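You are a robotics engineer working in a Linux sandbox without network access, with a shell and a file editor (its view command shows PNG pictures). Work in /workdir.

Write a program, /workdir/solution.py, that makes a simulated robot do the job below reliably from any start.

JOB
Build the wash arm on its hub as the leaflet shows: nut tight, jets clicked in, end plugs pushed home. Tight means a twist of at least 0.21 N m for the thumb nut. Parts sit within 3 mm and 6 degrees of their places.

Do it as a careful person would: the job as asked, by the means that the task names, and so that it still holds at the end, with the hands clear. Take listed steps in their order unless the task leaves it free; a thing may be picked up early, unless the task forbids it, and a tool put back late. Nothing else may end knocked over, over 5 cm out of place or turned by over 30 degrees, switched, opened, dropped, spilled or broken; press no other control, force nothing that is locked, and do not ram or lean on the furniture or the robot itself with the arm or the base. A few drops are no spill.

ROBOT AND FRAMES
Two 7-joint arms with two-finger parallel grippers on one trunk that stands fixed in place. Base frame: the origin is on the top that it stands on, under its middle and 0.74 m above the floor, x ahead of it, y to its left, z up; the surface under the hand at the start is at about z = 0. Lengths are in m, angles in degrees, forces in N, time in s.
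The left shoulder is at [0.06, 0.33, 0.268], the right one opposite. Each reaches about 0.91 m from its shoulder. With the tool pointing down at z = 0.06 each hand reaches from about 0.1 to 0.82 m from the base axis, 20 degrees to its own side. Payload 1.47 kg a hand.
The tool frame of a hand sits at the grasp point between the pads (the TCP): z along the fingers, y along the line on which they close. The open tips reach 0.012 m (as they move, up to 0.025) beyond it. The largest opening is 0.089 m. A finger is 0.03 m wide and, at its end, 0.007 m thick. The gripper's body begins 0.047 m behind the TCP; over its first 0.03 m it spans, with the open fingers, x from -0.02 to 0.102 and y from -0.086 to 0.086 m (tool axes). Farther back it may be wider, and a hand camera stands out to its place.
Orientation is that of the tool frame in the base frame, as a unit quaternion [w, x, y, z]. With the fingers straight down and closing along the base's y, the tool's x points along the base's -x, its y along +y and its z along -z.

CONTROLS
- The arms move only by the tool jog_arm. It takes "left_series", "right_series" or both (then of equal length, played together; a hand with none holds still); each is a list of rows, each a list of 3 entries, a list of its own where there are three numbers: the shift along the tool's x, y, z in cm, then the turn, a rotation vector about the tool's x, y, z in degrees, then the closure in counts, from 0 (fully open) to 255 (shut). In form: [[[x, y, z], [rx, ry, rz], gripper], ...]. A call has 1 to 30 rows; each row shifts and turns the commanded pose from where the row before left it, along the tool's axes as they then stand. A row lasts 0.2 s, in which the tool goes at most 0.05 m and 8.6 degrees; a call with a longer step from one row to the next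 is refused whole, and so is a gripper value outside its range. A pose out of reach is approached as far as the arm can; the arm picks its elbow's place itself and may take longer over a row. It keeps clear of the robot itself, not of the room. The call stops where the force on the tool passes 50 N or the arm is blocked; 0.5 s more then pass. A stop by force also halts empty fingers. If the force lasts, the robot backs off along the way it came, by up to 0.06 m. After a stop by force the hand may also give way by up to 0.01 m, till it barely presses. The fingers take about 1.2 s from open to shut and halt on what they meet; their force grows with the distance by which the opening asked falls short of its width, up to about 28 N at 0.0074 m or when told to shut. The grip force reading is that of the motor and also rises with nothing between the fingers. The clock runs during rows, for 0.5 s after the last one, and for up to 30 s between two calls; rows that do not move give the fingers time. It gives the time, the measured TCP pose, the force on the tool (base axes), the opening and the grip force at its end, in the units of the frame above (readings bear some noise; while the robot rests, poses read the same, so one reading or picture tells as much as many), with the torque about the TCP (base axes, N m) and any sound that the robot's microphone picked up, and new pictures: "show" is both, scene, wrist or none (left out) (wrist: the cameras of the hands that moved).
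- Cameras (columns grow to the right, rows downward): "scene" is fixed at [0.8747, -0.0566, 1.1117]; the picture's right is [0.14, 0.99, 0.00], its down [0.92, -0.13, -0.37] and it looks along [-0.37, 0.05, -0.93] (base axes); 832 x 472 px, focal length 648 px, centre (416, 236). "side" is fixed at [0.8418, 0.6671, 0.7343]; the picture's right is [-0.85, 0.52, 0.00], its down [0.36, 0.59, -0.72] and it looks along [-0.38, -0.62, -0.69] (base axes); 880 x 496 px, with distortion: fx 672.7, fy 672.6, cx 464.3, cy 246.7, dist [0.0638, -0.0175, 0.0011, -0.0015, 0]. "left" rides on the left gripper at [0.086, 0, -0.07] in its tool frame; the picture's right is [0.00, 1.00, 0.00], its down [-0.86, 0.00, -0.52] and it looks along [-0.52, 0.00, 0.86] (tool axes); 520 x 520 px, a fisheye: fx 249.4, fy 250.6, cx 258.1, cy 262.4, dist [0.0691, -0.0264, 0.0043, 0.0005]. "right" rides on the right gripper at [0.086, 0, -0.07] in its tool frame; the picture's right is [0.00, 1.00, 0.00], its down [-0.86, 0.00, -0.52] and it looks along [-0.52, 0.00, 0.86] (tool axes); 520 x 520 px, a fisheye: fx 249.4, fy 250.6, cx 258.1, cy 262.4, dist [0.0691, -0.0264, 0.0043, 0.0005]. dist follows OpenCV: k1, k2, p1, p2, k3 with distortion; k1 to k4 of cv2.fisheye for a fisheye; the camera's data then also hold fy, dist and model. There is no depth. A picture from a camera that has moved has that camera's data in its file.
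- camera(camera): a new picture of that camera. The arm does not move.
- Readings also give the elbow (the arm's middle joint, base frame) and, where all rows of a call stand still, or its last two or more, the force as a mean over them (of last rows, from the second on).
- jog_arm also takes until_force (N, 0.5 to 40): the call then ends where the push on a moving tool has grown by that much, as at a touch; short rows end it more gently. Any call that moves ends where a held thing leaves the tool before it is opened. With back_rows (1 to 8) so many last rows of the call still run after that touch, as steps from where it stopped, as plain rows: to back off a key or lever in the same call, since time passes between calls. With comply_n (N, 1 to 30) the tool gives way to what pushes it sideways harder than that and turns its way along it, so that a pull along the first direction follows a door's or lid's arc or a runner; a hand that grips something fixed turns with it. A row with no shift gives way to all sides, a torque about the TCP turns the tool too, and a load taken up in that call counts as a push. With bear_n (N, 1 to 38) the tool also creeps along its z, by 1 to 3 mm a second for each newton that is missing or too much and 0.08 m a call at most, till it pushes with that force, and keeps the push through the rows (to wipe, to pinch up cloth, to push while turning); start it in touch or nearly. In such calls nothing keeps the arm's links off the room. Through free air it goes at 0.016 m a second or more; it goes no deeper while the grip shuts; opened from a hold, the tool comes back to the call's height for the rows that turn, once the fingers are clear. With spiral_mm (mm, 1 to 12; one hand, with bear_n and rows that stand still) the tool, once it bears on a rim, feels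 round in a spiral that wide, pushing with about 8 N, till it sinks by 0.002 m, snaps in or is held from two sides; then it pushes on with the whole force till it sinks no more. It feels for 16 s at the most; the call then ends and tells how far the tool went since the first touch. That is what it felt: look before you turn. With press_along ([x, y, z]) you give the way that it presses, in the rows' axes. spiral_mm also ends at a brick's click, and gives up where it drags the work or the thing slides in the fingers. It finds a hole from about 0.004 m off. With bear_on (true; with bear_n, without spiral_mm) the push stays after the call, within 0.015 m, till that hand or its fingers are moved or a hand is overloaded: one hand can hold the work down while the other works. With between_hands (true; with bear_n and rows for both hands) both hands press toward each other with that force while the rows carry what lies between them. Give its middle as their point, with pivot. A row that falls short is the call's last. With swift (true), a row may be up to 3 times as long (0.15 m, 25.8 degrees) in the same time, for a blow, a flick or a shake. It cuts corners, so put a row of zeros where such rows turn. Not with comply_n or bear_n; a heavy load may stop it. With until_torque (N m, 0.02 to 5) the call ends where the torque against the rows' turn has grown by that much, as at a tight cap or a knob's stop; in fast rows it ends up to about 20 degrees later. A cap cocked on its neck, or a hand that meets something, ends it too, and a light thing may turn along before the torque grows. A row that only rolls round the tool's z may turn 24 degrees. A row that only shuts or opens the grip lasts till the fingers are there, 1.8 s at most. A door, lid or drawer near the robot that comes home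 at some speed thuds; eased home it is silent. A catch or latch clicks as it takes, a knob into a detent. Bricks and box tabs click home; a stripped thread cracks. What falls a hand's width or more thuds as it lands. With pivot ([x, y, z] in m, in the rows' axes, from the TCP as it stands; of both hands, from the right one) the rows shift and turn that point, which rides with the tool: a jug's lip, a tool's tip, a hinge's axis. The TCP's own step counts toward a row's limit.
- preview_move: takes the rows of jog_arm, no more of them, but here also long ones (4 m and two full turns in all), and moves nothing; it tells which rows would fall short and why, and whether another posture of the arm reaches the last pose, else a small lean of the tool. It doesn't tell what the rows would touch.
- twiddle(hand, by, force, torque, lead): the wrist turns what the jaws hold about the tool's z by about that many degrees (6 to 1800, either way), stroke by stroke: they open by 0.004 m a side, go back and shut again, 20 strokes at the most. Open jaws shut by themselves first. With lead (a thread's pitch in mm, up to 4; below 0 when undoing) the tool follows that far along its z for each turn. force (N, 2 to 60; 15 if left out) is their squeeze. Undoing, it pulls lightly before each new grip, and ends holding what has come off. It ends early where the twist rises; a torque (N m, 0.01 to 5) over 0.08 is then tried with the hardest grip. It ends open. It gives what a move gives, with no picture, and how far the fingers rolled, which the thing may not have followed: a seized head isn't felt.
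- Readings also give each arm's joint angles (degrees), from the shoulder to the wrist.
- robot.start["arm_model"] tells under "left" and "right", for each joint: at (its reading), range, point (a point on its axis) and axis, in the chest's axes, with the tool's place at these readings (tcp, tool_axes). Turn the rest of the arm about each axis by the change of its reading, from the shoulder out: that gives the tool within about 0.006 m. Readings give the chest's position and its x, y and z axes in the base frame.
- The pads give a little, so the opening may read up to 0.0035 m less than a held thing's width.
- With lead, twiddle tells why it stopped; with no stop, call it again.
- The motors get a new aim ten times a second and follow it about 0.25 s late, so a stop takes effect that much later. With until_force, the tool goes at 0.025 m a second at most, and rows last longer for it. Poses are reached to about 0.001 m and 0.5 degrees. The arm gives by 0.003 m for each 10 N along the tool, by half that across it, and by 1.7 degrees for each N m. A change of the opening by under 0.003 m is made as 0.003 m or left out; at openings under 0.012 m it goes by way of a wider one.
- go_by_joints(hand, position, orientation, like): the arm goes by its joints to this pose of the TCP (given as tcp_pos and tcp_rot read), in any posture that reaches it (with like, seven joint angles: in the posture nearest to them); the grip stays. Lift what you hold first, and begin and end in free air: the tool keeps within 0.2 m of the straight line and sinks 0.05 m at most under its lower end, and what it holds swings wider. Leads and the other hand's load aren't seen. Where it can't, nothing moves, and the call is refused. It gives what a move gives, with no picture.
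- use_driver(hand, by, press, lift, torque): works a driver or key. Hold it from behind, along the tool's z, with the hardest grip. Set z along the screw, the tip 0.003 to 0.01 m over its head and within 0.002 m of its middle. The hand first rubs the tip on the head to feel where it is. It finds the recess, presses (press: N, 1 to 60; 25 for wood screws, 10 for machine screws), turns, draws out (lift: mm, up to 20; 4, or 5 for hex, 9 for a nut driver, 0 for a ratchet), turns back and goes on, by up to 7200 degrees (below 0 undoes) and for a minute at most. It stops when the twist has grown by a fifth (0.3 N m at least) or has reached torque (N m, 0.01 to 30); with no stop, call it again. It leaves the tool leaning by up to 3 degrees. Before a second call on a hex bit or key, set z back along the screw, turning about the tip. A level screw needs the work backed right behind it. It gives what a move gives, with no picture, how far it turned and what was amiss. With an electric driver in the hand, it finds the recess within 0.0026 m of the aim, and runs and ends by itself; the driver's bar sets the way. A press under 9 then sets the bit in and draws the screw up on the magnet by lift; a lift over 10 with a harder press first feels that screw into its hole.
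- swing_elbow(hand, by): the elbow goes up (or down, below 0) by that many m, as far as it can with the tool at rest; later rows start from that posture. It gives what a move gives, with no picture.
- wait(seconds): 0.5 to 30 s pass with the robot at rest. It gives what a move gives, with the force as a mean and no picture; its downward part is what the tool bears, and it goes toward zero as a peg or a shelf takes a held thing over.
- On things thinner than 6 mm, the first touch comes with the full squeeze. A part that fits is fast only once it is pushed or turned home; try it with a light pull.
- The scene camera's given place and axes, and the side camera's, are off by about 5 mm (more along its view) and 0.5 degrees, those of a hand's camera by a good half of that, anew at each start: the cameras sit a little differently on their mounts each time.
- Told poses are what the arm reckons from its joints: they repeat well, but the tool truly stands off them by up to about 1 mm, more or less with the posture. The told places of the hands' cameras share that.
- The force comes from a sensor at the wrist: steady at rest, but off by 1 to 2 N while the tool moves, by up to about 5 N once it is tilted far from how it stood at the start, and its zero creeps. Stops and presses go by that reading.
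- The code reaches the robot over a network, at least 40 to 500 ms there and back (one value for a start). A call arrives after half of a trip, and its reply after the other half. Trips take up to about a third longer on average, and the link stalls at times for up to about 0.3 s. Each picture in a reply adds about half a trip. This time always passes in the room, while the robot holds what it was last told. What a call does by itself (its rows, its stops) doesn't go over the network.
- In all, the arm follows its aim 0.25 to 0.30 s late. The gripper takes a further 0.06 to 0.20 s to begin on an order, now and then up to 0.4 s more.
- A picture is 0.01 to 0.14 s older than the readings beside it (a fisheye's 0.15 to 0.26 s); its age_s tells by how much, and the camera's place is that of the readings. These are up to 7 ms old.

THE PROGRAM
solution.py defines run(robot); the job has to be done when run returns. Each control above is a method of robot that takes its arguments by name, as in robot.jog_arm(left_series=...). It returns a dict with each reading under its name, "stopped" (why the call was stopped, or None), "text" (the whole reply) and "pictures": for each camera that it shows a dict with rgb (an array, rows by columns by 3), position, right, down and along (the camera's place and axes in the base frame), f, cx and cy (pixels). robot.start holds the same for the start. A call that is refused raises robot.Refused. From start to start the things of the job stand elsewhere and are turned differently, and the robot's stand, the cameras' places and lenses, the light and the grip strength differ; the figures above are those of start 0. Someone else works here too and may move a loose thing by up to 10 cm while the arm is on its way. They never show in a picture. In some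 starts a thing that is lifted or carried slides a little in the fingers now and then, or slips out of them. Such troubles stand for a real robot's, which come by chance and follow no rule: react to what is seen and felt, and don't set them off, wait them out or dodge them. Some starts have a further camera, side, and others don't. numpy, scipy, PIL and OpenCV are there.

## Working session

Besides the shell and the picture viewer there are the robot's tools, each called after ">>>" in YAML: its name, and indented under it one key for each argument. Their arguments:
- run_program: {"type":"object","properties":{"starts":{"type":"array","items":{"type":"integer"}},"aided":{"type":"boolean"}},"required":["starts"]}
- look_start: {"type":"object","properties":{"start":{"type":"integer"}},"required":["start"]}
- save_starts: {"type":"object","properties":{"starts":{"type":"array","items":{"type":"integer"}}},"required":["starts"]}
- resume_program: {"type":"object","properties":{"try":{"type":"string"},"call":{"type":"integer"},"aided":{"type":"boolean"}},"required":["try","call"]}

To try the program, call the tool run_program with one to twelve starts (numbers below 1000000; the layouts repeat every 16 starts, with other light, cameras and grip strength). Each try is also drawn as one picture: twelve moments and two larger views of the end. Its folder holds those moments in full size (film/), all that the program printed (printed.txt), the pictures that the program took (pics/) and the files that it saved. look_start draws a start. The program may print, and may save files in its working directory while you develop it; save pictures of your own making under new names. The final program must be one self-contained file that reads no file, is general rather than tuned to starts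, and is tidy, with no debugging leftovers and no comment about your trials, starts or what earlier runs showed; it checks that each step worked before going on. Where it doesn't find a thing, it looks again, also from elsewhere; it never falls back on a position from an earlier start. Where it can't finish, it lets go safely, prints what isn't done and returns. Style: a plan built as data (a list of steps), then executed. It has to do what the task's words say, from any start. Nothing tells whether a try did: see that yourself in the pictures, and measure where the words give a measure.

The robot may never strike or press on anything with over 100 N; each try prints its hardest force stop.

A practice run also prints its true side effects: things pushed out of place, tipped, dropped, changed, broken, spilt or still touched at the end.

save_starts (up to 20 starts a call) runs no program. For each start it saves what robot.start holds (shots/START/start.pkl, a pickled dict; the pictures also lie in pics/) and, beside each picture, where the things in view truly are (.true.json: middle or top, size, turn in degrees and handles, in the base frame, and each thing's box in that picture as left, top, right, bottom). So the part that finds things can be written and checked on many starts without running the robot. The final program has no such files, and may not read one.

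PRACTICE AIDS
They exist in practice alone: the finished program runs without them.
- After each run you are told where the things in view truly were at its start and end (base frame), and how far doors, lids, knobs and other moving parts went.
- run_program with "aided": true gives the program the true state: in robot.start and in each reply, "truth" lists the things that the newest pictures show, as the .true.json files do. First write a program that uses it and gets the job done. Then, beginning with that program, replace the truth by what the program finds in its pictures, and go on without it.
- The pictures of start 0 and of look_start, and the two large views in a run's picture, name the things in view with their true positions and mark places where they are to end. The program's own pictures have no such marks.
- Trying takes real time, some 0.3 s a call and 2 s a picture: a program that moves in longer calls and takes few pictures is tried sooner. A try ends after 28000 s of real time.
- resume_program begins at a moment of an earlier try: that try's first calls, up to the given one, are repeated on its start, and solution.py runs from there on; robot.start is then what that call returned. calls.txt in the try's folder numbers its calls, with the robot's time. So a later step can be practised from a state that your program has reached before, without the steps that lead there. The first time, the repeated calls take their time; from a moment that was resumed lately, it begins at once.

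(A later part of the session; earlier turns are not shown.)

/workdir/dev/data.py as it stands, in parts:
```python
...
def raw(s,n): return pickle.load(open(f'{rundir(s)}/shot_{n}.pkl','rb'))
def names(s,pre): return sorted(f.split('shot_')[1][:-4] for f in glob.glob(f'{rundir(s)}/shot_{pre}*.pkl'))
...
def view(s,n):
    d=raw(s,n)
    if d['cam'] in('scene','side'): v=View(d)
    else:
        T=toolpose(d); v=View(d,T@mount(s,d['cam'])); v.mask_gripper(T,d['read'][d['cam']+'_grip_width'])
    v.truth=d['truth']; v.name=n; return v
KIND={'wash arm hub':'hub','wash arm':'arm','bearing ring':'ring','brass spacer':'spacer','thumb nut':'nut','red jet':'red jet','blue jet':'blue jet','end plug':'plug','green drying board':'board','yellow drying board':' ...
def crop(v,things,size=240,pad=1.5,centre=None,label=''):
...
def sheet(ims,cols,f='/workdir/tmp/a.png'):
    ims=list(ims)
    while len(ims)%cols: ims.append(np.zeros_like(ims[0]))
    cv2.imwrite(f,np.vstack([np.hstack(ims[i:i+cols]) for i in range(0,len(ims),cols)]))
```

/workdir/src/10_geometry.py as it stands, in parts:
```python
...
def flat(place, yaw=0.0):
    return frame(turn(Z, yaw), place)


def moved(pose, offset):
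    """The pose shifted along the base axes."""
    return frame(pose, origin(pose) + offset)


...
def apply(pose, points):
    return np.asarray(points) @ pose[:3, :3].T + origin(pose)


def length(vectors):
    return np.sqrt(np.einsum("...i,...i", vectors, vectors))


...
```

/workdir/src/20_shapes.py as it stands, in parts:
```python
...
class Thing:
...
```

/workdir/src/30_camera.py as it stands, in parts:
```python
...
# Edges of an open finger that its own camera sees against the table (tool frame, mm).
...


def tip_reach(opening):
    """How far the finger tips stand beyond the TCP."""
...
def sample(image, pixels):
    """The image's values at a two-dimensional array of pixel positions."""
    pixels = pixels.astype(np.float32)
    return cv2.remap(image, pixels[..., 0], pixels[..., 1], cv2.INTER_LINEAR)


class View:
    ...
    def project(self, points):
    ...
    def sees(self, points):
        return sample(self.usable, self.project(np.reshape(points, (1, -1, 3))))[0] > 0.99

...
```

```bash
cd /workdir && cat src/10_geometry.py src/20_shapes.py
```

```text
"""Builds the dishwasher wash arm on its hub, in the order of the leaflet.

Poses are 4 x 4 matrices in the base frame. Lengths are in metres and angles in degrees; the
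tables of part sizes are in millimetres.
"""
from dataclasses import dataclass, field
from itertools import product

import cv2
import numpy as np
from scipy.spatial.transform import Rotation

MM = 0.001
X, Y, Z = np.eye(3)


# ---------------------------------------------------------------- geometry

def shift(x=0.0, y=0.0, z=0.0):
    return frame(np.eye(3), (x, y, z))


def turn(axis, degrees):
    return frame(Rotation.from_rotvec(np.radians(degrees) * np.asarray(axis)).as_matrix(), (0, 0, 0))


def frame(axes, origin):
    pose = np.eye(4)
    pose[:3, :3], pose[:3, 3] = np.asarray(axes)[:3, :3], origin
    return pose


def flat(place, yaw=0.0):
    return frame(turn(Z, yaw), place)


def moved(pose, offset):
    """The pose shifted along the base axes."""
    return frame(pose, origin(pose) + offset)


def turned(pose, axis, degrees, about=None):
    """The pose turned about a base axis through a point, by default its own origin."""
    about = origin(pose) if about is None else about
    return shift(*about) @ turn(axis, degrees) @ shift(*-about) @ pose


def nudged(pose, twist):
    """The pose after a small shift and a small turn (radians) about its origin."""
    return frame(Rotation.from_rotvec(twist[3:]).as_matrix() @ pose[:3, :3], origin(pose) + twist[:3])


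def twist_between(start, end):
    rotation = Rotation.from_matrix(end[:3, :3] @ start[:3, :3].T).as_rotvec()
    return np.r_[origin(end) - origin(start), rotation]


def inverse(pose):
    return frame(pose[:3, :3].T, -pose[:3, :3].T @ origin(pose))


def origin(pose):
    return pose[..., :3, 3]


def apply(pose, points):
    return np.asarray(points) @ pose[:3, :3].T + origin(pose)


def length(vectors):
    return np.sqrt(np.einsum("...i,...i", vectors, vectors))


def unit(vectors):
    return vectors / (length(vectors)[..., None] + 1e-12)


def level(vector):
    return np.array([vector[0], vector[1], 0.0])


def heading(vector):
    return np.degrees(np.arctan2(vector[1], vector[0]))


def toward(yaw):
    return turn(Z, yaw)[:3, 0]


def wrap(degrees, period=360.0):
    return (degrees + period / 2) % period - period / 2


def tilt(pose):
    return np.degrees(np.arccos(np.clip(pose[2, 2], -1, 1)))


def righted(pose):
    """The pose turned the shortest way until its z axis points up."""
    return turned(pose, unit(np.cross(pose[:3, 2], Z)), tilt(pose))


def box_distance(excess):
    """Signed distance to a box, from how far a point exceeds its half sizes."""
    return length(np.maximum(excess, 0)) + np.minimum(excess.max(-1), 0)


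# ---------------------------------------------------------------- shapes

class Shape:
    """A solid made of cones about its z axis and of boxes.

    cones: (lower z, lower radius, upper z, upper radius); boxes: (centre, half sizes);
    bore: radius of a hole along z; marks: (x, z, radius) of further circles that show on top.
    """

    def __init__(self, cones=(), boxes=(), bore=0.0, marks=(), spacing=2.0):
        self.cones = np.reshape(cones, (-1, 4)) * MM
        self.boxes = np.reshape(boxes, (-1, 2, 3)) * MM
        self.bore, self.spacing = bore * MM, spacing * MM
        rims = {(0.0, z, r) for cone in self.cones for z, r in cone.reshape(2, 2)}
        if bore:
            rims |= {(0.0, z, self.bore) for z in (self.cones[:, 0].min(), self.cones[:, 2].max())}
        curves = [self.circle(*rim) for rim in sorted(rims) + list(np.reshape(marks, (-1, 3)) * MM)]
        self.hulls = [np.vstack([self.circle(0, z, r)[0] for z, r in cone.reshape(2, 2)]) for cone in self.cones]
        signs = np.array(list(product((-1, 1), repeat=3)))
        for centre, half in self.boxes:
            self.hulls.append(centre + signs * half)
            curves += [self.line(centre + sign * half, centre + (sign + 2 * axis) * half)
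                       for sign in signs for axis in (X, Y, Z) if sign @ axis < 0]
        self.points, self.tangents = (np.vstack(parts) for parts in zip(*curves))
        self.radius = length(self.points).max()

    def circle(self, x, z, radius):
        count = max(12, int(2 * np.pi * radius / self.spacing))
        angle = 2 * np.pi * np.arange(count) / count
        outward = np.c_[np.cos(angle), np.sin(angle), 0 * angle]
        return (x, 0, z) + radius * outward, np.cross(Z, outward)

    def line(self, start, end):
        count = max(2, int(length(end - start) / self.spacing))
        share = (np.arange(count)[:, None] + 0.5) / count
        return start + share * (end - start), np.tile(unit(end - start), (count, 1))

    def distance(self, points):
        """Signed distance of points, given in the shape's own frame."""
        radial, height = np.hypot(points[..., 0], points[..., 1]), points[..., 2]
        nearest = np.full(radial.shape, np.inf)
        for low, low_radius, high, high_radius in self.cones:
            excess = np.stack([radial - np.interp(height, (low, high), (low_radius, high_radius)),
                               np.maximum(low - height, height - high)], -1)
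            nearest = np.minimum(nearest, box_distance(excess))
        for centre, half in self.boxes:
            nearest = np.minimum(nearest, box_distance(np.abs(points - centre) - half))
        return np.maximum(nearest, self.bore - radial) if self.bore else nearest

    def hides(self, points, eye):
        """Which points the shape hides from the eye, all in its own frame."""
        reach = min(4 * self.radius, 0.15)
        steps = 0.5 * MM + reach * np.linspace(0, 1, 28)[:, None, None] ** 2
        return (self.distance(points + steps * unit(eye - points)) < -0.12 * MM).any(0)

    def edges(self, eye):
        """Points and tangents of the edges and outlines that show from the eye."""
        curves = [(self.points, self.tangents)]
        for low, low_radius, high, high_radius in self.cones:
            slope = (high_radius - low_radius) / (high - low)
            cosine = (low_radius + slope * (eye[2] - low)) / (np.hypot(eye[0], eye[1]) + 1e-9)
            for side in (-1, 1) if abs(cosine) < 1 else ():
                angle = np.arctan2(eye[1], eye[0]) + side * np.arccos(cosine)
                outward = np.array([np.cos(angle), np.sin(angle), 0])
                curves.append(self.line(low * Z + low_radius * outward, high * Z + high_radius * outward))
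        points, tangents = (np.vstack(parts) for parts in zip(*curves))
        shown = ~self.hides(points, eye)
        return points[shown], tangents[shown]


JET = Shape(cones=[(-11, 4, -3, 4), (-3, 8, 7, 8), (7, 8, 11, 5)], spacing=1.4)
SHAPES = {
    "hub": Shape(cones=[(0, 75, 11.5, 75), (12, 22, 30, 17), (30, 8, 71.5, 8), (71.5, 4, 93, 4)], spacing=4),
    "arm": Shape(cones=[(-16, 21, 16, 21)], boxes=[((0, 0, 0), (170, 15, 11))], bore=8.4, spacing=5,
                 marks=[(side * x, 11, 4) for x in (48, 89, 130) for side in (-1, 1)]),
    "ring": Shape(cones=[(-4.5, 18, 4.5, 18)], bore=8.3),
    "spacer": Shape(cones=[(-4, 15, 4, 15)], bore=4.3),
    "nut": Shape(cones=[(-8.5, 9, -2.5, 9), (-2.5, 16, 8.5, 16)], bore=4),
    "red jet": JET,
    "blue jet": JET,
    "plug": Shape(boxes=[((14, 0, 0), (7, 15, 11)), ((-7, 0, 0), (14, 12, 8))]),
    "board": Shape(boxes=[((0, 0, 9), (115, 85, 9))], spacing=8),
    "rest": Shape(boxes=[((0, 0, 5), (175, 35, 5))], spacing=8),
    "tray": Shape(boxes=[((0, 0, 5), (155, 75, 5))], spacing=8),
    "leaflet": Shape(boxes=[((0, 0, 0), (150, 210, 1))], spacing=10),
}


@dataclass(eq=False)
class Thing:
    kind: str
    pose: np.ndarray
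    score: float = 0.0
    shape: Shape = None

    def __post_init__(self):
        self.shape = self.shape or SHAPES[self.kind]

    @property
    def place(self):
        return origin(self.pose)

    def distance(self, points):
        return self.shape.distance(apply(inverse(self.pose), points))

    def hides(self, points, eye):
        into = inverse(self.pose)
        return self.shape.hides(apply(into, points), apply(into, eye))
```

```bash
cd /workdir && cat src/30_camera.py dev/data.py dev/build.sh dev/base0.py
```

```text
# ---------------------------------------------------------------- the gripper and its camera

FULL_OPENING = 0.0888
FINGER_HALF_WIDTH = 0.015
NOMINAL_MOUNT = frame(np.array([(0, 1, 0), (-0.8562, 0, -0.5167), (-0.5167, 0, 0.8562)]).T, (0.086, 0, -0.07))

# Edges of an open finger that its own camera sees against the table (tool frame, mm).
FINGER_OUTLINE = [((15, 51.6, 8), (15, 51.6, -4)), ((15, 52.6, -9), (15, 52.6, -25)),
                  ((15, 46.3, 10.2), (15, 50.2, 10.2)), ((10, 44.4, 10.2), (-10, 44.4, 10.2)),
                  ((-14.4, 44.4, 5), (-14.4, 44.4, -19))]


def tip_reach(opening):
    """How far the finger tips stand beyond the TCP."""
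    return np.interp(opening / MM, (0, 16, 33, 43, 54, 66, 78, 89), (24.4, 25.2, 24.8, 23.9, 22.3, 19.7, 16.3, 12.2)) * MM


def gripper_blocks(opening):
    """Boxes (lower corner, upper corner) that hold the fingers, their links and the palm."""
    half, tip = opening / 2 / MM, tip_reach(opening) / MM
    one_side = np.array([((-15.5, half, tip - 36), (15.5, half + 7.5, tip)),
                         ((-12, half, tip - 56), (12, half + 22, tip - 34)),
                         ((-15, half / 3, -60), (15, half + 42, tip - 50))])
    other_side = np.sort(one_side * (1, -1, 1), axis=1)
    return np.vstack([one_side, other_side, [((-22, -52, -77), (22, 52, -47))]]) * MM


def block_corners(block):
    return np.array(list(product(*block.T)))


def ramp(value, start, end):
    return np.clip((value - start) / (end - start), 0, 1)


def sample(image, pixels):
    """The image's values at a two-dimensional array of pixel positions."""
    pixels = pixels.astype(np.float32)
    return cv2.remap(image, pixels[..., 0], pixels[..., 1], cv2.INTER_LINEAR)


class View:
    """A picture with the pose and lens of its camera."""

    def __init__(self, picture, pose=None):
        told = frame(np.array([picture["right"], picture["down"], picture["along"]]).T, picture["position"])
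        self.pose = told if pose is None else pose
        self.fisheye = picture.get("model") == "fisheye"
        self.focal = np.array([picture["f"], picture.get("fy", picture["f"])])
        self.centre = np.array([picture["cx"], picture["cy"]])
        self.lens = np.r_[picture.get("dist", ()), np.zeros(5)]
        self.image = cv2.GaussianBlur(np.asarray(picture["rgb"], np.float32) / 255, (0, 0), 0.7)
        self.usable = np.zeros(self.image.shape[:2], np.float32)
        self.usable[3:-3, 3:-3] = 1
        if self.fisheye:
            rows, columns = np.indices(self.usable.shape)
            self.usable *= np.hypot(columns - self.centre[0], rows - self.centre[1]) < 1.06 * self.focal[0]
        self.cache = {}

    @property
    def eye(self):
        return origin(self.pose)

    def project(self, points):
        local = apply(inverse(self.pose), points)
        k = self.lens
        if self.fisheye:
            radial = np.hypot(local[..., 0], local[..., 1]) + 1e-12
            angle = np.minimum(np.arctan2(radial, local[..., 2]), 1.6)
            bent = angle * np.polyval((k[3], k[2], k[1], k[0], 1), angle ** 2)
            return local[..., :2] * (bent / radial)[..., None] * self.focal + self.centre
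        x, y = np.moveaxis(np.clip(local[..., :2] / np.maximum(local[..., 2:], 1e-6), -1.2, 1.2), -1, 0)
        square = x * x + y * y
        scale = np.polyval((k[4], k[1], k[0], 1), square)
        bent = np.stack([x * scale + 2 * k[2] * x * y + k[3] * (square + 2 * x * x),
                         y * scale + 2 * k[3] * x * y + k[2] * (square + 2 * y * y)], -1)
        return bent * self.focal + self.centre

    def sees(self, points):
        return sample(self.usable, self.project(np.reshape(points, (1, -1, 3))))[0] > 0.99

    def mask_gripper(self, tool, opening):
        covered = np.zeros(self.usable.shape, np.uint8)
        for block in gripper_blocks(opening):
            corners = block_corners(block)
            corners = ((corners[:, None] + corners) / 2).reshape(-1, 3)
            outline = cv2.convexHull(np.round(self.project(apply(tool, corners))).astype(np.int32))
            cv2.fillConvexPoly(covered, outline, 1)
        self.usable[cv2.dilate(covered, np.ones((3, 3), np.uint8)) > 0] = 0

    def tones(self):
        """The picture on a scale on which edges in light and in shade count more alike."""
        if "tones" not in self.cache:
            self.cache["tones"] = np.sqrt(self.image + 0.03)
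        return self.cache["tones"]

    def likeness(self, kind):
        """How well each pixel's colour suits a kind of thing, from 0 to 1."""
        if kind not in self.cache:
            red, green, blue = np.moveaxis(np.log(self.image + 0.04), -1, 0)
            light = np.maximum(np.maximum(red, green), blue)
            light -= np.percentile(light[self.usable > 0][::7], 70)
            self.cache[kind] = COLOURS[kind](red - green, blue - green, light).astype(np.float32)
        return self.cache[kind]

    def normals(self, points, tangents):
        """Pixels of edge points, the edges' normals there, and how little they are foreshortened."""
        pixels = self.project(points)
        along = unit(self.project(points + 0.1 * MM * tangents) - pixels)
        return pixels, along[:, ::-1] * (1, -1), length(np.cross(tangents, unit(points - self.eye)))


def seek_edges(image, pixels, normals, reach):
    """Offset along each normal to the likeliest edge within reach, and its clearness from 0 to 1."""
    offsets = np.arange(-reach - 1, reach + 1.01, 0.5)
    profile = sample(image, pixels[:, None] + offsets[:, None] * normals[:, None])
    slope = length(profile[:, 2:] - profile[:, :-2])
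    before, middle, after = slope[:, :-2], slope[:, 1:-1], slope[:, 2:]
    offsets = offsets[2:-2]
    merit = (middle >= before) * (middle > after) * middle / (middle + 0.06) * np.exp(-(offsets / reach) ** 2)
    best = (np.arange(len(pixels)), merit.argmax(1))
    before, middle, after = before[best], middle[best], after[best]
    fraction = np.clip((after - before) / (2 * (2 * middle - before - after) + 1e-9), -0.5, 0.5)
    return offsets[best[1]] + 0.5 * fraction, (merit[best] > 0) * middle ** 2 / (middle ** 2 + 0.025 ** 2)


def solve_twist(slopes, offsets, weights, drift, slack, tolerance):
    """The twist that best explains the offsets, outliers aside, held to the start within slack."""
    twist, stiffness = np.zeros(6), 1 / np.square(slack)
    for _ in range(4):
        trust = weights / (1 + ((offsets - slopes @ twist) / tolerance) ** 2) ** 2
        twist = np.linalg.solve(slopes.T @ (trust[:, None] * slopes) + np.diag(stiffness),
                                slopes.T @ (trust * offsets) - stiffness * drift)
    return twist


def calibrate_mount(pictures):
    """The camera's true pose in the tool frame, from the open fingers, and how well they fit."""
    ends = np.array([np.multiply(edge, (1, side, 1)) for edge in FINGER_OUTLINE for side in (-1, 1)]) * MM
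    points = np.vstack([np.linspace(start, end, 8) for start, end in ends])
    tangents = np.repeat(unit(ends[:, 1] - ends[:, 0]), 8, axis=0)
    views = [View(picture, NOMINAL_MOUNT) for picture in pictures]
    lens = views[0]
    image = np.median([view.image for view in views], axis=0).astype(np.float32)
    finger = ramp(image.max(-1), 0.32, 0.16).astype(np.float32)
    gradient = np.dstack(np.gradient(cv2.GaussianBlur(finger, (0, 0), 1.5))[::-1])
    normals = lens.normals(points, tangents)[1]
    trials = np.mgrid[-10:10.1, -10:10.1, -16:16.1:2].reshape(3, -1).T * MM @ NOMINAL_MOUNT[:3, :3].T
    contrast = np.abs((sample(gradient, lens.project(points - trials[:, None])) * normals).sum(-1))
    mount = moved(NOMINAL_MOUNT, trials[contrast.mean(1).argmax()])
    for reach in (4, 3, 2, 2):
        lens.pose = mount
        pixels, normals, _ = lens.normals(points, tangents)
        offsets, weights = seek_edges(image, pixels, normals, reach)
        slopes = []
        for step in 1e-5 * np.eye(6):
            lens.pose = nudged(mount, step)
            slopes.append(((lens.project(points) - pixels) * normals).sum(-1) / 1e-5)
        mount = nudged(mount, solve_twist(np.transpose(slopes), offsets, 2 * weights, twist_between(NOMINAL_MOUNT, mount),
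                                          [4 * MM] * 3 + [0.003] * 3, reach / 2))
    return mount, np.mean(weights * (np.abs(offsets) < 0.8))


import glob,os,pickle,sys,time,json
for _f in sorted(glob.glob('/workdir/src/[0-9]*.py')): exec(compile(open(_f).read(),_f,'exec'))
np.set_printoptions(precision=2,suppress=True,linewidth=170)
def rundir(s): return glob.glob(f'/workdir/runs/00[89]_start{s}')[0]
def raw(s,n): return pickle.load(open(f'{rundir(s)}/shot_{n}.pkl','rb'))
def names(s,pre): return sorted(f.split('shot_')[1][:-4] for f in glob.glob(f'{rundir(s)}/shot_{pre}*.pkl'))
def start(s): return pickle.load(open(f'/workdir/shots/{s}/start.pkl','rb'))
def toolpose(d):
    R=np.array([d['right'],d['down'],d['along']]).T@NOMINAL_MOUNT[:3,:3].T
    return frame(Rotation.from_matrix(R).as_matrix(),d['read'][d['cam']+'_tcp_pos'])
_m={}
def mount(s,h):
    if (s,h) not in _m: _m[s,h]=calibrate_mount([raw(s,n) for n in names(s,'hub'+h[0])])[0]
    return _m[s,h]
def view(s,n):
    d=raw(s,n)
    if d['cam'] in('scene','side'): v=View(d)
    else:
        T=toolpose(d); v=View(d,T@mount(s,d['cam'])); v.mask_gripper(T,d['read'][d['cam']+'_grip_width'])
    v.truth=d['truth']; v.name=n; return v
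KIND={'wash arm hub':'hub','wash arm':'arm','bearing ring':'ring','brass spacer':'spacer','thumb nut':'nut','red jet':'red jet','blue jet':'blue jet','end plug':'plug','green drying board':'board','yellow drying board':'rest','white serving board':'tray','wash arm leaflet':'leaflet'}
def crop(v,things,size=240,pad=1.5,centre=None,label=''):
    t=things[0]; c=v.project(t.place if centre is None else centre); r=max(12,pad*t.shape.radius/length(t.place-v.eye)*v.focal[0]); k=size/(2*r)
    M=np.array([[k,0,size/2-k*c[0]],[0,k,size/2-k*c[1]]])
    im=np.ascontiguousarray((cv2.warpAffine(v.image*(0.6+0.4*v.usable[...,None]),M,(size,size),flags=cv2.INTER_CUBIC).clip(0,1)**0.8*255).astype(np.uint8)[...,::-1])
    for t in things:
        P,_=t.shape.edges(apply(inverse(t.pose),v.eye))
        for u in v.project(apply(t.pose,P))@M[:,:2].T+M[:,2]:
            if 0<=u[0]<size-1 and 0<=u[1]<size-1: im[int(u[1]+.5),int(u[0]+.5)]=(255,255,0)
    cv2.putText(im,label,(2,11),0,0.38,(0,255,255),1); return im
def sheet(ims,cols,f='/workdir/tmp/a.png'):
    ims=list(ims)
    while len(ims)%cols: ims.append(np.zeros_like(ims[0]))
    cv2.imwrite(f,np.vstack([np.hstack(ims[i:i+cols]) for i in range(0,len(ims),cols)]))
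#!/bin/sh
cd /workdir; cat src/[0-9]*.py $@ > solution.py
import numpy as np, cv2, pickle, time
from scipy.spatial.transform import Rotation as Rot

def rot_of(q): return Rot.from_quat([q[1],q[2],q[3],q[0]]).as_matrix()
def quat_of(R):
    q=Rot.from_matrix(R).as_quat(); return [float(q[3]),float(q[0]),float(q[1]),float(q[2])]
def rv(v): return Rot.from_rotvec(np.radians(v)).as_matrix()
DOWN=np.diag([-1.,1,-1])
def down(yaw=0,pitch=0,roll=0): return rv([0,0,yaw])@DOWN@rv([0,pitch,0])@rv([roll,0,0])

class Rig:
    def __init__(s,robot):
        s.r=robot; s.last=robot.start; s.grip={'left':0,'right':0}; s.n=0
        for h in s.grip:
            if s.last[h+'_grip_width']<0.08: s.grip[h]=255
    def pose(s,h): return np.array(s.last[h+'_tcp_pos']),rot_of(s.last[h+'_tcp_rot'])
    def rows(s,h,p,R,step=0.04,turn=8):
        p0,R0=s.pose(h); p=np.array(p,float)
        w=np.degrees(Rot.from_matrix(R0.T@R).as_rotvec())
        n=int(max(1,np.ceil(np.linalg.norm(p-p0)/step),np.ceil(np.linalg.norm(w)/turn)))
        out=[]
        for i in range(n):
            Ri=R0@rv(w*i/n)
            out.append([(Ri.T@(p-p0)/n*100).tolist(),(w/n).tolist(),s.grip[h]])
        return out
    def jog(s,h,rows,**k):
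        for i in range(0,len(rows),30):
            s.last=s.r.jog_arm(**{h+'_series':rows[i:i+30]},**k)
            if s.last['stopped']: break
        return s.last
    def move(s,h,p,R=None,step=0.04,turn=8,**k):
        if R is None: R=s.pose(h)[1]
        return s.jog(h,s.rows(h,p,R,step,turn),**k)
    def setgrip(s,h,g):
        s.grip[h]=int(g); return s.jog(h,[[[0,0,0],[0,0,0],int(g)]])
    def shot(s,cam,name=None):
        r=s.r.camera(camera=cam); s.n+=1
        d=dict(r['pictures'][cam]); d['truth']=r.get('truth'); d['cam']=cam
        d['read']={k:v for k,v in s.last.items() if k not in('pictures','text','truth','arm_model')}
        pickle.dump(d,open(f'shot_{name or s.n}.pkl','wb'))
        return r
    def truth(s):
        T={}
        for c in('scene','side'):
            for t in s.r.camera(camera=c)['truth']: T[(t['name'],tuple(t['centre']))]=t
        return list(T.values())

def extra(r): return ' | '.join(l.replace("; the commanded pose now lies on the row's line, as far along as the tool got",'').replace('the force on the tool changed by as much as was asked','TOUCH') for l in r['text'].split('\n') if not l.startswith(('left_','right_','chest','clock','left joints','right joints')))
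def rep(tag,r,h): print(tag,r['clock'],r[h+'_tcp_pos'],'F',r[h+'_force'],'T',r[h+'_ft_torque'],'w',r[h+'_grip_width'],extra(r))
def cnt(w): return int(round(255*(1-w/0.0888)))
def tr(g,name): return [t for t in g.truth() if t['name']==name]
def show(g,*names): print('   TRUE',[(t['name'],t['centre'],t.get('yaw'),t.get('tilt')) for t in g.truth() if t['name'] in names])
def still(g,h,n=1): return [[[0,0,0],[0,0,0],g.grip[h]]]*n
def pick(g,h,p,R,w,up=0.15):
    p=np.array(p,float); g.grip[h]=cnt(w); g.move(h,[*g.pose(h)[0][:2],max(up,g.pose(h)[0][2])]); g.move(h,[p[0],p[1],up],R); g.move(h,p+[0,0,0.02],R); g.move(h,p,R,step=0.005)
    rep('grip',g.setgrip(h,255),h); g.move(h,p+[0,0,0.02],step=0.005); rep('lifted',g.move(h,[p[0],p[1],up]),h)
```

```bash
cd /workdir && python3 - <<'E'
import re
s=open('src/30_camera.py').read()
old=s[s.index('FINGER_OUTLINE = ['):s.index('def tip_reach')]
new='''FINGER_OUTLINE = [((15, 51.7, 8), (15, 51.7, -4)), ((15, 52.64, -9), (15, 52.74, -25)),
                  ((15, 46.3, 10.05), (15, 50.2, 10.1)), ((10, 44.4, 10.55), (-10, 44.4, 10.5)),
                  ((-14.72, 44.4, 5), (-14.82, 44.4, -19))]


'''
open('src/30_camera.py','w').write(s.replace(old,new))
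exec(open('dev/data.py').read())
d=raw(3,'sv0'); 
for t in d['truth']: print(t)
print(d.keys())
E
```

```text
{'name': 'wash arm hub', 'centre': [0.442, -0.502, 0.047], 'size': [0.15, 0.15, 0.093], 'yaw': 78.0, 'tilt': 0, 'foot_top_z': [0.0, 0.093]}
{'name': 'bearing ring', 'centre': [0.416, -0.3, 0.023], 'size': [0.036, 0.036, 0.009], 'yaw': -156.0, 'tilt': 0, 'foot_top_z': [0.018, 0.027]}
{'name': 'wash arm', 'centre': [0.485, -0.861, 0.025], 'size': [0.34, 0.042, 0.032], 'yaw': 80.0, 'tilt': 5, 'foot_top_z': [-0.005, 0.056]}
{'name': 'end plug', 'centre': [0.35, -0.255, 0.029], 'size': [0.042, 0.03, 0.022], 'yaw': -90.0, 'tilt': 0, 'foot_top_z': [0.018, 0.04]}
{'name': 'end plug', 'centre': [0.35, -0.185, 0.029], 'size': [0.042, 0.03, 0.022], 'yaw': 90.0, 'tilt': 0, 'foot_top_z': [0.018, 0.04]}
{'name': 'brass spacer', 'centre': [0.471, -0.312, 0.015], 'size': [0.03, 0.03, 0.008], 'yaw': -76.0, 'tilt': 59, 'foot_top_z': [-0.002, 0.031]}
{'name': 'blue jet', 'centre': [0.515, -0.22, 0.021], 'size': [0.016, 0.016, 0.022], 'yaw': 90.0, 'tilt': 0, 'foot_top_z': [0.01, 0.032]}
{'name': 'blue jet', 'centre': [0.465, -0.22, 0.021], 'size': [0.016, 0.016, 0.022], 'yaw': 90.0, 'tilt': 0, 'foot_top_z': [0.01, 0.032]}
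{'name': 'red jet', 'centre': [0.556, -0.295, 0.011], 'size': [0.016, 0.016, 0.022], 'yaw': -77.0, 'tilt': 180, 'foot_top_z': [0.0, 0.022]}
{'name': 'blue jet', 'centre': [0.559, -0.15, 0.008], 'size': [0.016, 0.016, 0.022], 'yaw': 66.0, 'tilt': 90, 'foot_top_z': [0.0, 0.016]}
{'name': 'blue jet', 'centre': [0.515, -0.17, 0.021], 'size': [0.016, 0.016, 0.022], 'yaw': 90.0, 'tilt': 0, 'foot_top_z': [0.01, 0.032]}
{'name': 'red jet', 'centre': [0.527, -0.319, 0.008], 'size': [0.016, 0.016, 0.022], 'yaw': -76.0, 'tilt': 90, 'foot_top_z': [0.0, 0.016]}
{'name': 'thumb nut', 'centre': [0.37, -0.122, 0.013], 'size': [0.032, 0.032, 0.017], 'yaw': 73.0, 'tilt': 42, 'foot_top_z': [-0.008, 0.033]}
{'name': 'green drying board', 'centre': [0.43, -0.22, 0.013], 'size': [0.17, 0.23, 0.025], 'yaw': 90.0, 'tilt': 0, 'foot_top_z': [0.0, 0.025]}
{'name': 'red napkin', 'centre': [0.482, 0.227, 0.028], 'corners': [[0.468, 0.078, 0.009], [0.553, 0.218, 0.01], [0.484, 0.351, 0.001], [0.384, 0.178, 0.018]], 'top_z': 0.082, 'own_corners': [[0.503, 0.197, 0.001], [0.484, 0.351, 0.001], [0.386, 0.163, 0.027], [0.468, 0.078, 0.009]], 'lies_open': 0.21}
{'name': 'blue saucer', 'centre': [0.33, 0.05, 0.018], 'size': [0.13, 0.13, 0.016], 'yaw': 90.0, 'tilt': 0, 'foot_top_z': [0.01, 0.026]}
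dict_keys(['position', 'right', 'down', 'along', 'f', 'cx', 'cy', 'fy', 'dist', 'model', 'age_s', 'rgb', 'truth', 'cam', 'read'])
```

View /workdir/start0/pics/000_scene.png

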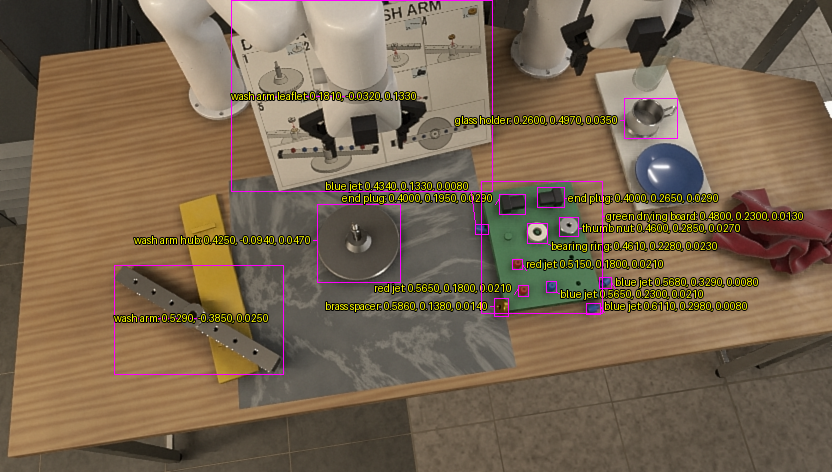

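```bash
cd /workdir && cat >> dev/data.py <<'E'
def truths(v,kinds=None):
    out=[]
    for t in (v.truth if hasattr(v,'truth') else v):
        k=KIND.get(t['name'])
        if not k or (kinds and k not in kinds): continue
        c=np.array(t['centre'],float)
        if k in('hub','board','rest','tray'): c[2]=0
        th=Thing(k,flat(c,t['yaw']-(90 if k in('board','tray') else 0))); th.tilt=t['tilt']; th.yaw=t['yaw']; th.raw=t; out.append(th)
    return out
E
python3 - <<'E'
exec(open('/workdir/dev/data.py').read())
ims=[]
for s,n in [(3,'sv0'),(12,'sv1'),(9,'sv0'),(7,'sv1'),(5,'sv0'),(2,'sv1')]:
    ims.append(raw(s,n)['rgb'][...,::-1])
sheet(ims,3)
E
```

```text
(no output)
```

View /workdir/tmp/a.png

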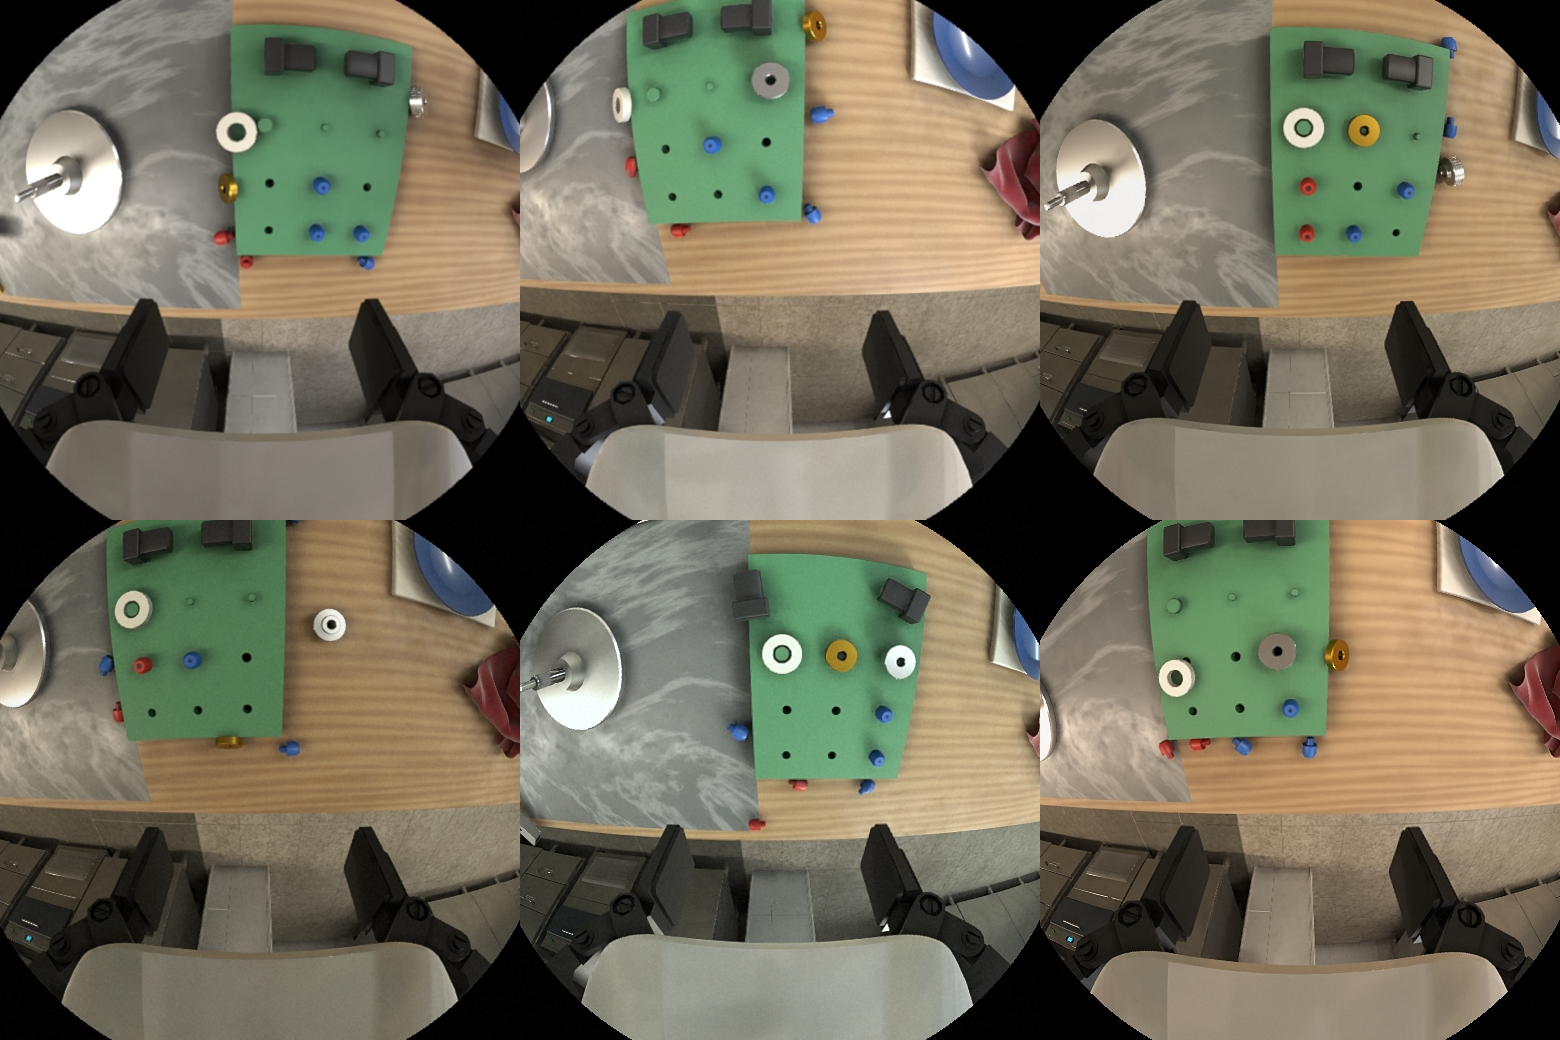

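```bash
cd /workdir && python3 - <<'E'
exec(open('/workdir/dev/data.py').read())
from collections import defaultdict
S=defaultdict(list)
rng=np.random.default_rng(0)
def ann(r0,r1,z,n=40):
    a=rng.uniform(0,2*np.pi,n); r=rng.uniform(r0,r1,n); return np.c_[r*np.cos(a),r*np.sin(a),z+0*a]*MM
for s in range(16):
    for n in ['sv0','sv1','r01','r04','r07','r10','arm0','arm1','hubl0','scene']:
        try: v=view(s,n)
        except Exception as e: continue
        r,g,b=np.moveaxis(np.log(v.image+0.04),-1,0); L=np.maximum(np.maximum(r,g),b); L-=np.percentile(L[v.usable>0][::7],70)
        F=np.dstack([r-g,b-g,L]).astype(np.float32)
        tag='S ' if n=='scene' else 'H '
        def add(k,P):
            ok=v.sees(P)
            if ok.any(): S[tag+k].append(sample(F,v.project(P[ok][None]))[0])
        if n!='scene': S['H palm'].append(F[470:500:5,220:300:10].reshape(-1,3))
        for t in truths(v):
            k=t.kind
            if k in('red jet','blue jet'): add(k,t.place+ann(0,4,3))
            elif k=='plug': add(k,t.place+ann(0,9,3))
            elif k=='ring' and t.tilt==0: add(k,t.place+ann(11,15,4.5))
            elif k=='spacer' and t.tilt==0: add(k,t.place+ann(7,12,4))
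            elif k=='spacer': add('spacer lean',t.place+ann(3,7,2))
            elif k=='nut' and t.tilt==0: add(k,t.place+ann(7,13,8.5))
            elif k=='nut': add('nut lean',t.place+ann(0,7,2))
            elif k=='hub': add(k,t.place+ann(30,70,12)); add('mat',t.place+ann(95,110,0))
            elif k=='board': add(k,apply(t.pose,np.c_[rng.uniform(-.058,-.045,40),rng.uniform(-.07,.07,40),np.full(40,.018)])); add('wood',apply(t.pose,np.c_[rng.uniform(0,.1,40),rng.uniform(.13,.17,40),np.zeros(40)]))
            elif k=='arm': add(k,apply(t.pose,np.c_[rng.uniform(-.1,.1,40),rng.uniform(-.008,.008,40),np.full(40,.005)]))
            elif k=='rest': add(k,apply(t.pose,np.c_[rng.uniform(-.17,.17,40),rng.uniform(-.03,.03,40),np.full(40,.01)]))
            elif k=='tray': add(k,apply(t.pose,np.c_[rng.uniform(-.14,.02,40),rng.choice([-.064,.064],40),np.full(40,.01)]))
for k in sorted(S):
    A=np.vstack(S[k]); q=np.percentile(A,[2,15,50,85,98],axis=0)
    print(f'{k:14s}',len(A),'RG',q[:,0],'BG',q[:,1],'L',q[:,2])
E
```

```text
H arm          1390 RG [-0.06  0.    0.05  0.11  0.21] BG [-0.38 -0.15 -0.1  -0.    0.01] L [-1.41 -0.42 -0.01  0.35  0.46]
H blue jet     12091 RG [-0.59 -0.5  -0.39 -0.27 -0.16] BG [0.05 0.35 0.42 0.47 0.53] L [-0.81 -0.51 -0.19  0.04  0.16]
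H board        2485 RG [-0.46 -0.4  -0.34 -0.27  0.02] BG [-0.4  -0.36 -0.31 -0.26 -0.1 ] L [-0.9  -0.42 -0.26 -0.11 -0.02]
H hub          1772 RG [-0.03 -0.    0.01  0.09  0.12] BG [-0.16 -0.13 -0.06  0.    0.01] L [-0.37 -0.17  0.3   0.5   0.62]
H mat          1999 RG [-0.04 -0.02  0.04  0.08  0.14] BG [-0.14 -0.12 -0.08 -0.04 -0.01] L [-0.46 -0.27 -0.1   0.08  0.27]
H nut          1405 RG [-0.05 -0.01  0.01  0.08  0.11] BG [-0.15 -0.11 -0.04  0.    0.01] L [-0.57 -0.45  0.24  0.5   0.64]
H nut lean     855 RG [-0.04  0.    0.04  0.08  0.18] BG [-0.29 -0.16 -0.09 -0.05 -0.01] L [-1.61 -0.59 -0.21  0.17  0.41]
H palm         6672 RG [-0.03  0.    0.05  0.1   0.15] BG [-0.19 -0.15 -0.11 -0.06 -0.03] L [-0.35 -0.23 -0.13  0.02  0.25]
H plug         3672 RG [-0.05 -0.01  0.03  0.08  0.14] BG [-0.12 -0.09 -0.05 -0.    0.04] L [-1.26 -1.1  -0.9  -0.49 -0.25]
H red jet      6650 RG [-0.01  0.72  0.9   1.02  1.14] BG [-0.32 -0.21 -0.15 -0.1  -0.04] L [-0.68 -0.4  -0.12  0.1   0.25]
H rest         1419 RG [-0.03  0.02  0.15  0.24  0.28] BG [-0.96 -0.58 -0.25 -0.06 -0.  ] L [-0.92 -0.53 -0.12  0.15  0.36]
H ring         2103 RG [-0.04 -0.01  0.04  0.07  0.09] BG [-0.15 -0.13 -0.1  -0.05 -0.02] L [0.17 0.26 0.34 0.42 0.46]
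H spacer       1645 RG [-0.    0.18  0.25  0.33  0.4 ] BG [-1.16 -1.11 -1.   -0.84 -0.16] L [-0.68 -0.43 -0.18  0.33  0.47]
H spacer lean  975 RG [-0.22  0.13  0.25  0.37  0.47] BG [-1.36 -1.14 -0.93 -0.59 -0.32] L [-1.51 -0.71 -0.33  0.07  0.38]
H wood         2789 RG [0.1  0.13 0.19 0.24 0.29] BG [-0.36 -0.33 -0.28 -0.22 -0.16] L [-0.09 -0.    0.1   0.24  0.35]
S arm          640 RG [0.02 0.05 0.09 0.12 0.21] BG [-0.5  -0.18 -0.13 -0.09 -0.06] L [-1.39 -0.59 -0.44 -0.3  -0.03]
S blue jet     2560 RG [-0.52 -0.41 -0.33  0.    0.21] BG [-0.33 -0.23  0.16  0.41  0.48] L [-1.13 -0.45 -0.25 -0.1   0.05]
S board        120 RG [-0.39 -0.38 -0.34 -0.33 -0.31] BG [-0.35 -0.34 -0.32 -0.31 -0.3 ] L [-0.49 -0.4  -0.28 -0.13 -0.12]
S hub          640 RG [0.01 0.04 0.08 0.09 0.12] BG [-0.19 -0.14 -0.12 -0.07 -0.04] L [-0.72 -0.64 -0.52 -0.39 -0.32]
S mat          640 RG [-0.03  0.01  0.04  0.06  0.08] BG [-0.15 -0.11 -0.08 -0.05 -0.02] L [-0.55 -0.46 -0.37 -0.25 -0.16]
S nut          360 RG [-0.36 -0.24 -0.01  0.03  0.06] BG [-0.34 -0.28 -0.06 -0.02  0.  ] L [-0.84 -0.36  0.01  0.3   0.49]
S nut lean     280 RG [-0.01  0.    0.12  0.18  0.22] BG [-0.29 -0.23 -0.17 -0.02 -0.  ] L [-0.98 -0.44 -0.19  0.17  0.52]
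S plug         1280 RG [-0.32 -0.09  0.02  0.05  0.09] BG [-0.29 -0.15 -0.06 -0.02  0.01] L [-1.5  -1.1  -0.95 -0.76 -0.41]
S red jet      1280 RG [-0.35  0.03  0.55  0.82  0.99] BG [-0.34 -0.29 -0.18 -0.1  -0.05] L [-1.06 -0.5  -0.21 -0.02  0.12]
S rest         640 RG [-0.02  0.04  0.18  0.26  0.29] BG [-1.03 -0.78 -0.29 -0.08 -0.03] L [-0.81 -0.5  -0.27  0.04  0.23]
S ring         560 RG [-0.37 -0.28 -0.03  0.04  0.06] BG [-0.35 -0.29 -0.15 -0.09 -0.06] L [-0.91 -0.31 -0.03  0.31  0.37]
S spacer       400 RG [-0.37 -0.24  0.15  0.23  0.3 ] BG [-1.03 -0.92 -0.7  -0.35 -0.26] L [-0.98 -0.4  -0.2   0.13  0.35]
S spacer lean  240 RG [0.   0.2  0.25 0.37 0.46] BG [-1.27 -1.12 -0.94 -0.6  -0.33] L [-0.91 -0.67 -0.34  0.2   0.26]
S wood         120 RG [0.17 0.18 0.19 0.21 0.22] BG [-0.33 -0.31 -0.29 -0.27 -0.24] L [-0.02  0.03  0.09  0.14  0.17]
```

```bash
cd /workdir && python3 - <<'E'
exec(open('/workdir/dev/data.py').read())
# closest unobstructed crops of each awkward part, no overlay
ims=[]
def best(s,kind,cond,k=3):
    out=[]
    for n in names(s,'r'):
        v=view(s,n)
        for t in truths(v,[kind]):
            if cond(t) and v.sees(t.place+np.array([[0,0,0],[.015,0,0],[-.015,0,0],[0,.015,0],[0,-.015,0]])).all(): out.append((length(t.place-v.eye),v,t))
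    out.sort(key=lambda a:a[0])
    for d,v,t in out[:k]:
        t2=Thing(kind,moved(t.pose,[0,0,0])); im=crop(v,[t2],label=f'{s} {kind} {t.tilt}',size=190)
        e=Thing(kind,t.pose); sh=e.shape; ed=sh.edges; sh.edges=lambda eye:(np.zeros((0,3)),None); ims.append(crop(v,[e],label=f'{s} {kind} {t.tilt}',size=190)); del sh.edges
best(3,'red jet',lambda t:t.tilt==180,2); best(2,'blue jet',lambda t:t.tilt>60,4); best(0,'red jet',lambda t:t.tilt==0,2)
best(3,'nut',lambda t:1,2); best(9,'nut',lambda t:1,2); best(7,'nut',lambda t:1,2);best(0,'nut',lambda t:1,2)
best(0,'plug',lambda t:1,4); best(11,'plug',lambda t:t.tilt>10,2); best(5,'plug',lambda t:t.tilt>4,2)
best(12,'ring',lambda t:1,2); best(15,'ring',lambda t:1,2); best(0,'spacer',lambda t:1,2); best(2,'spacer',lambda t:1,2)
sheet(ims,8)
E
```

```text
(no output)
```

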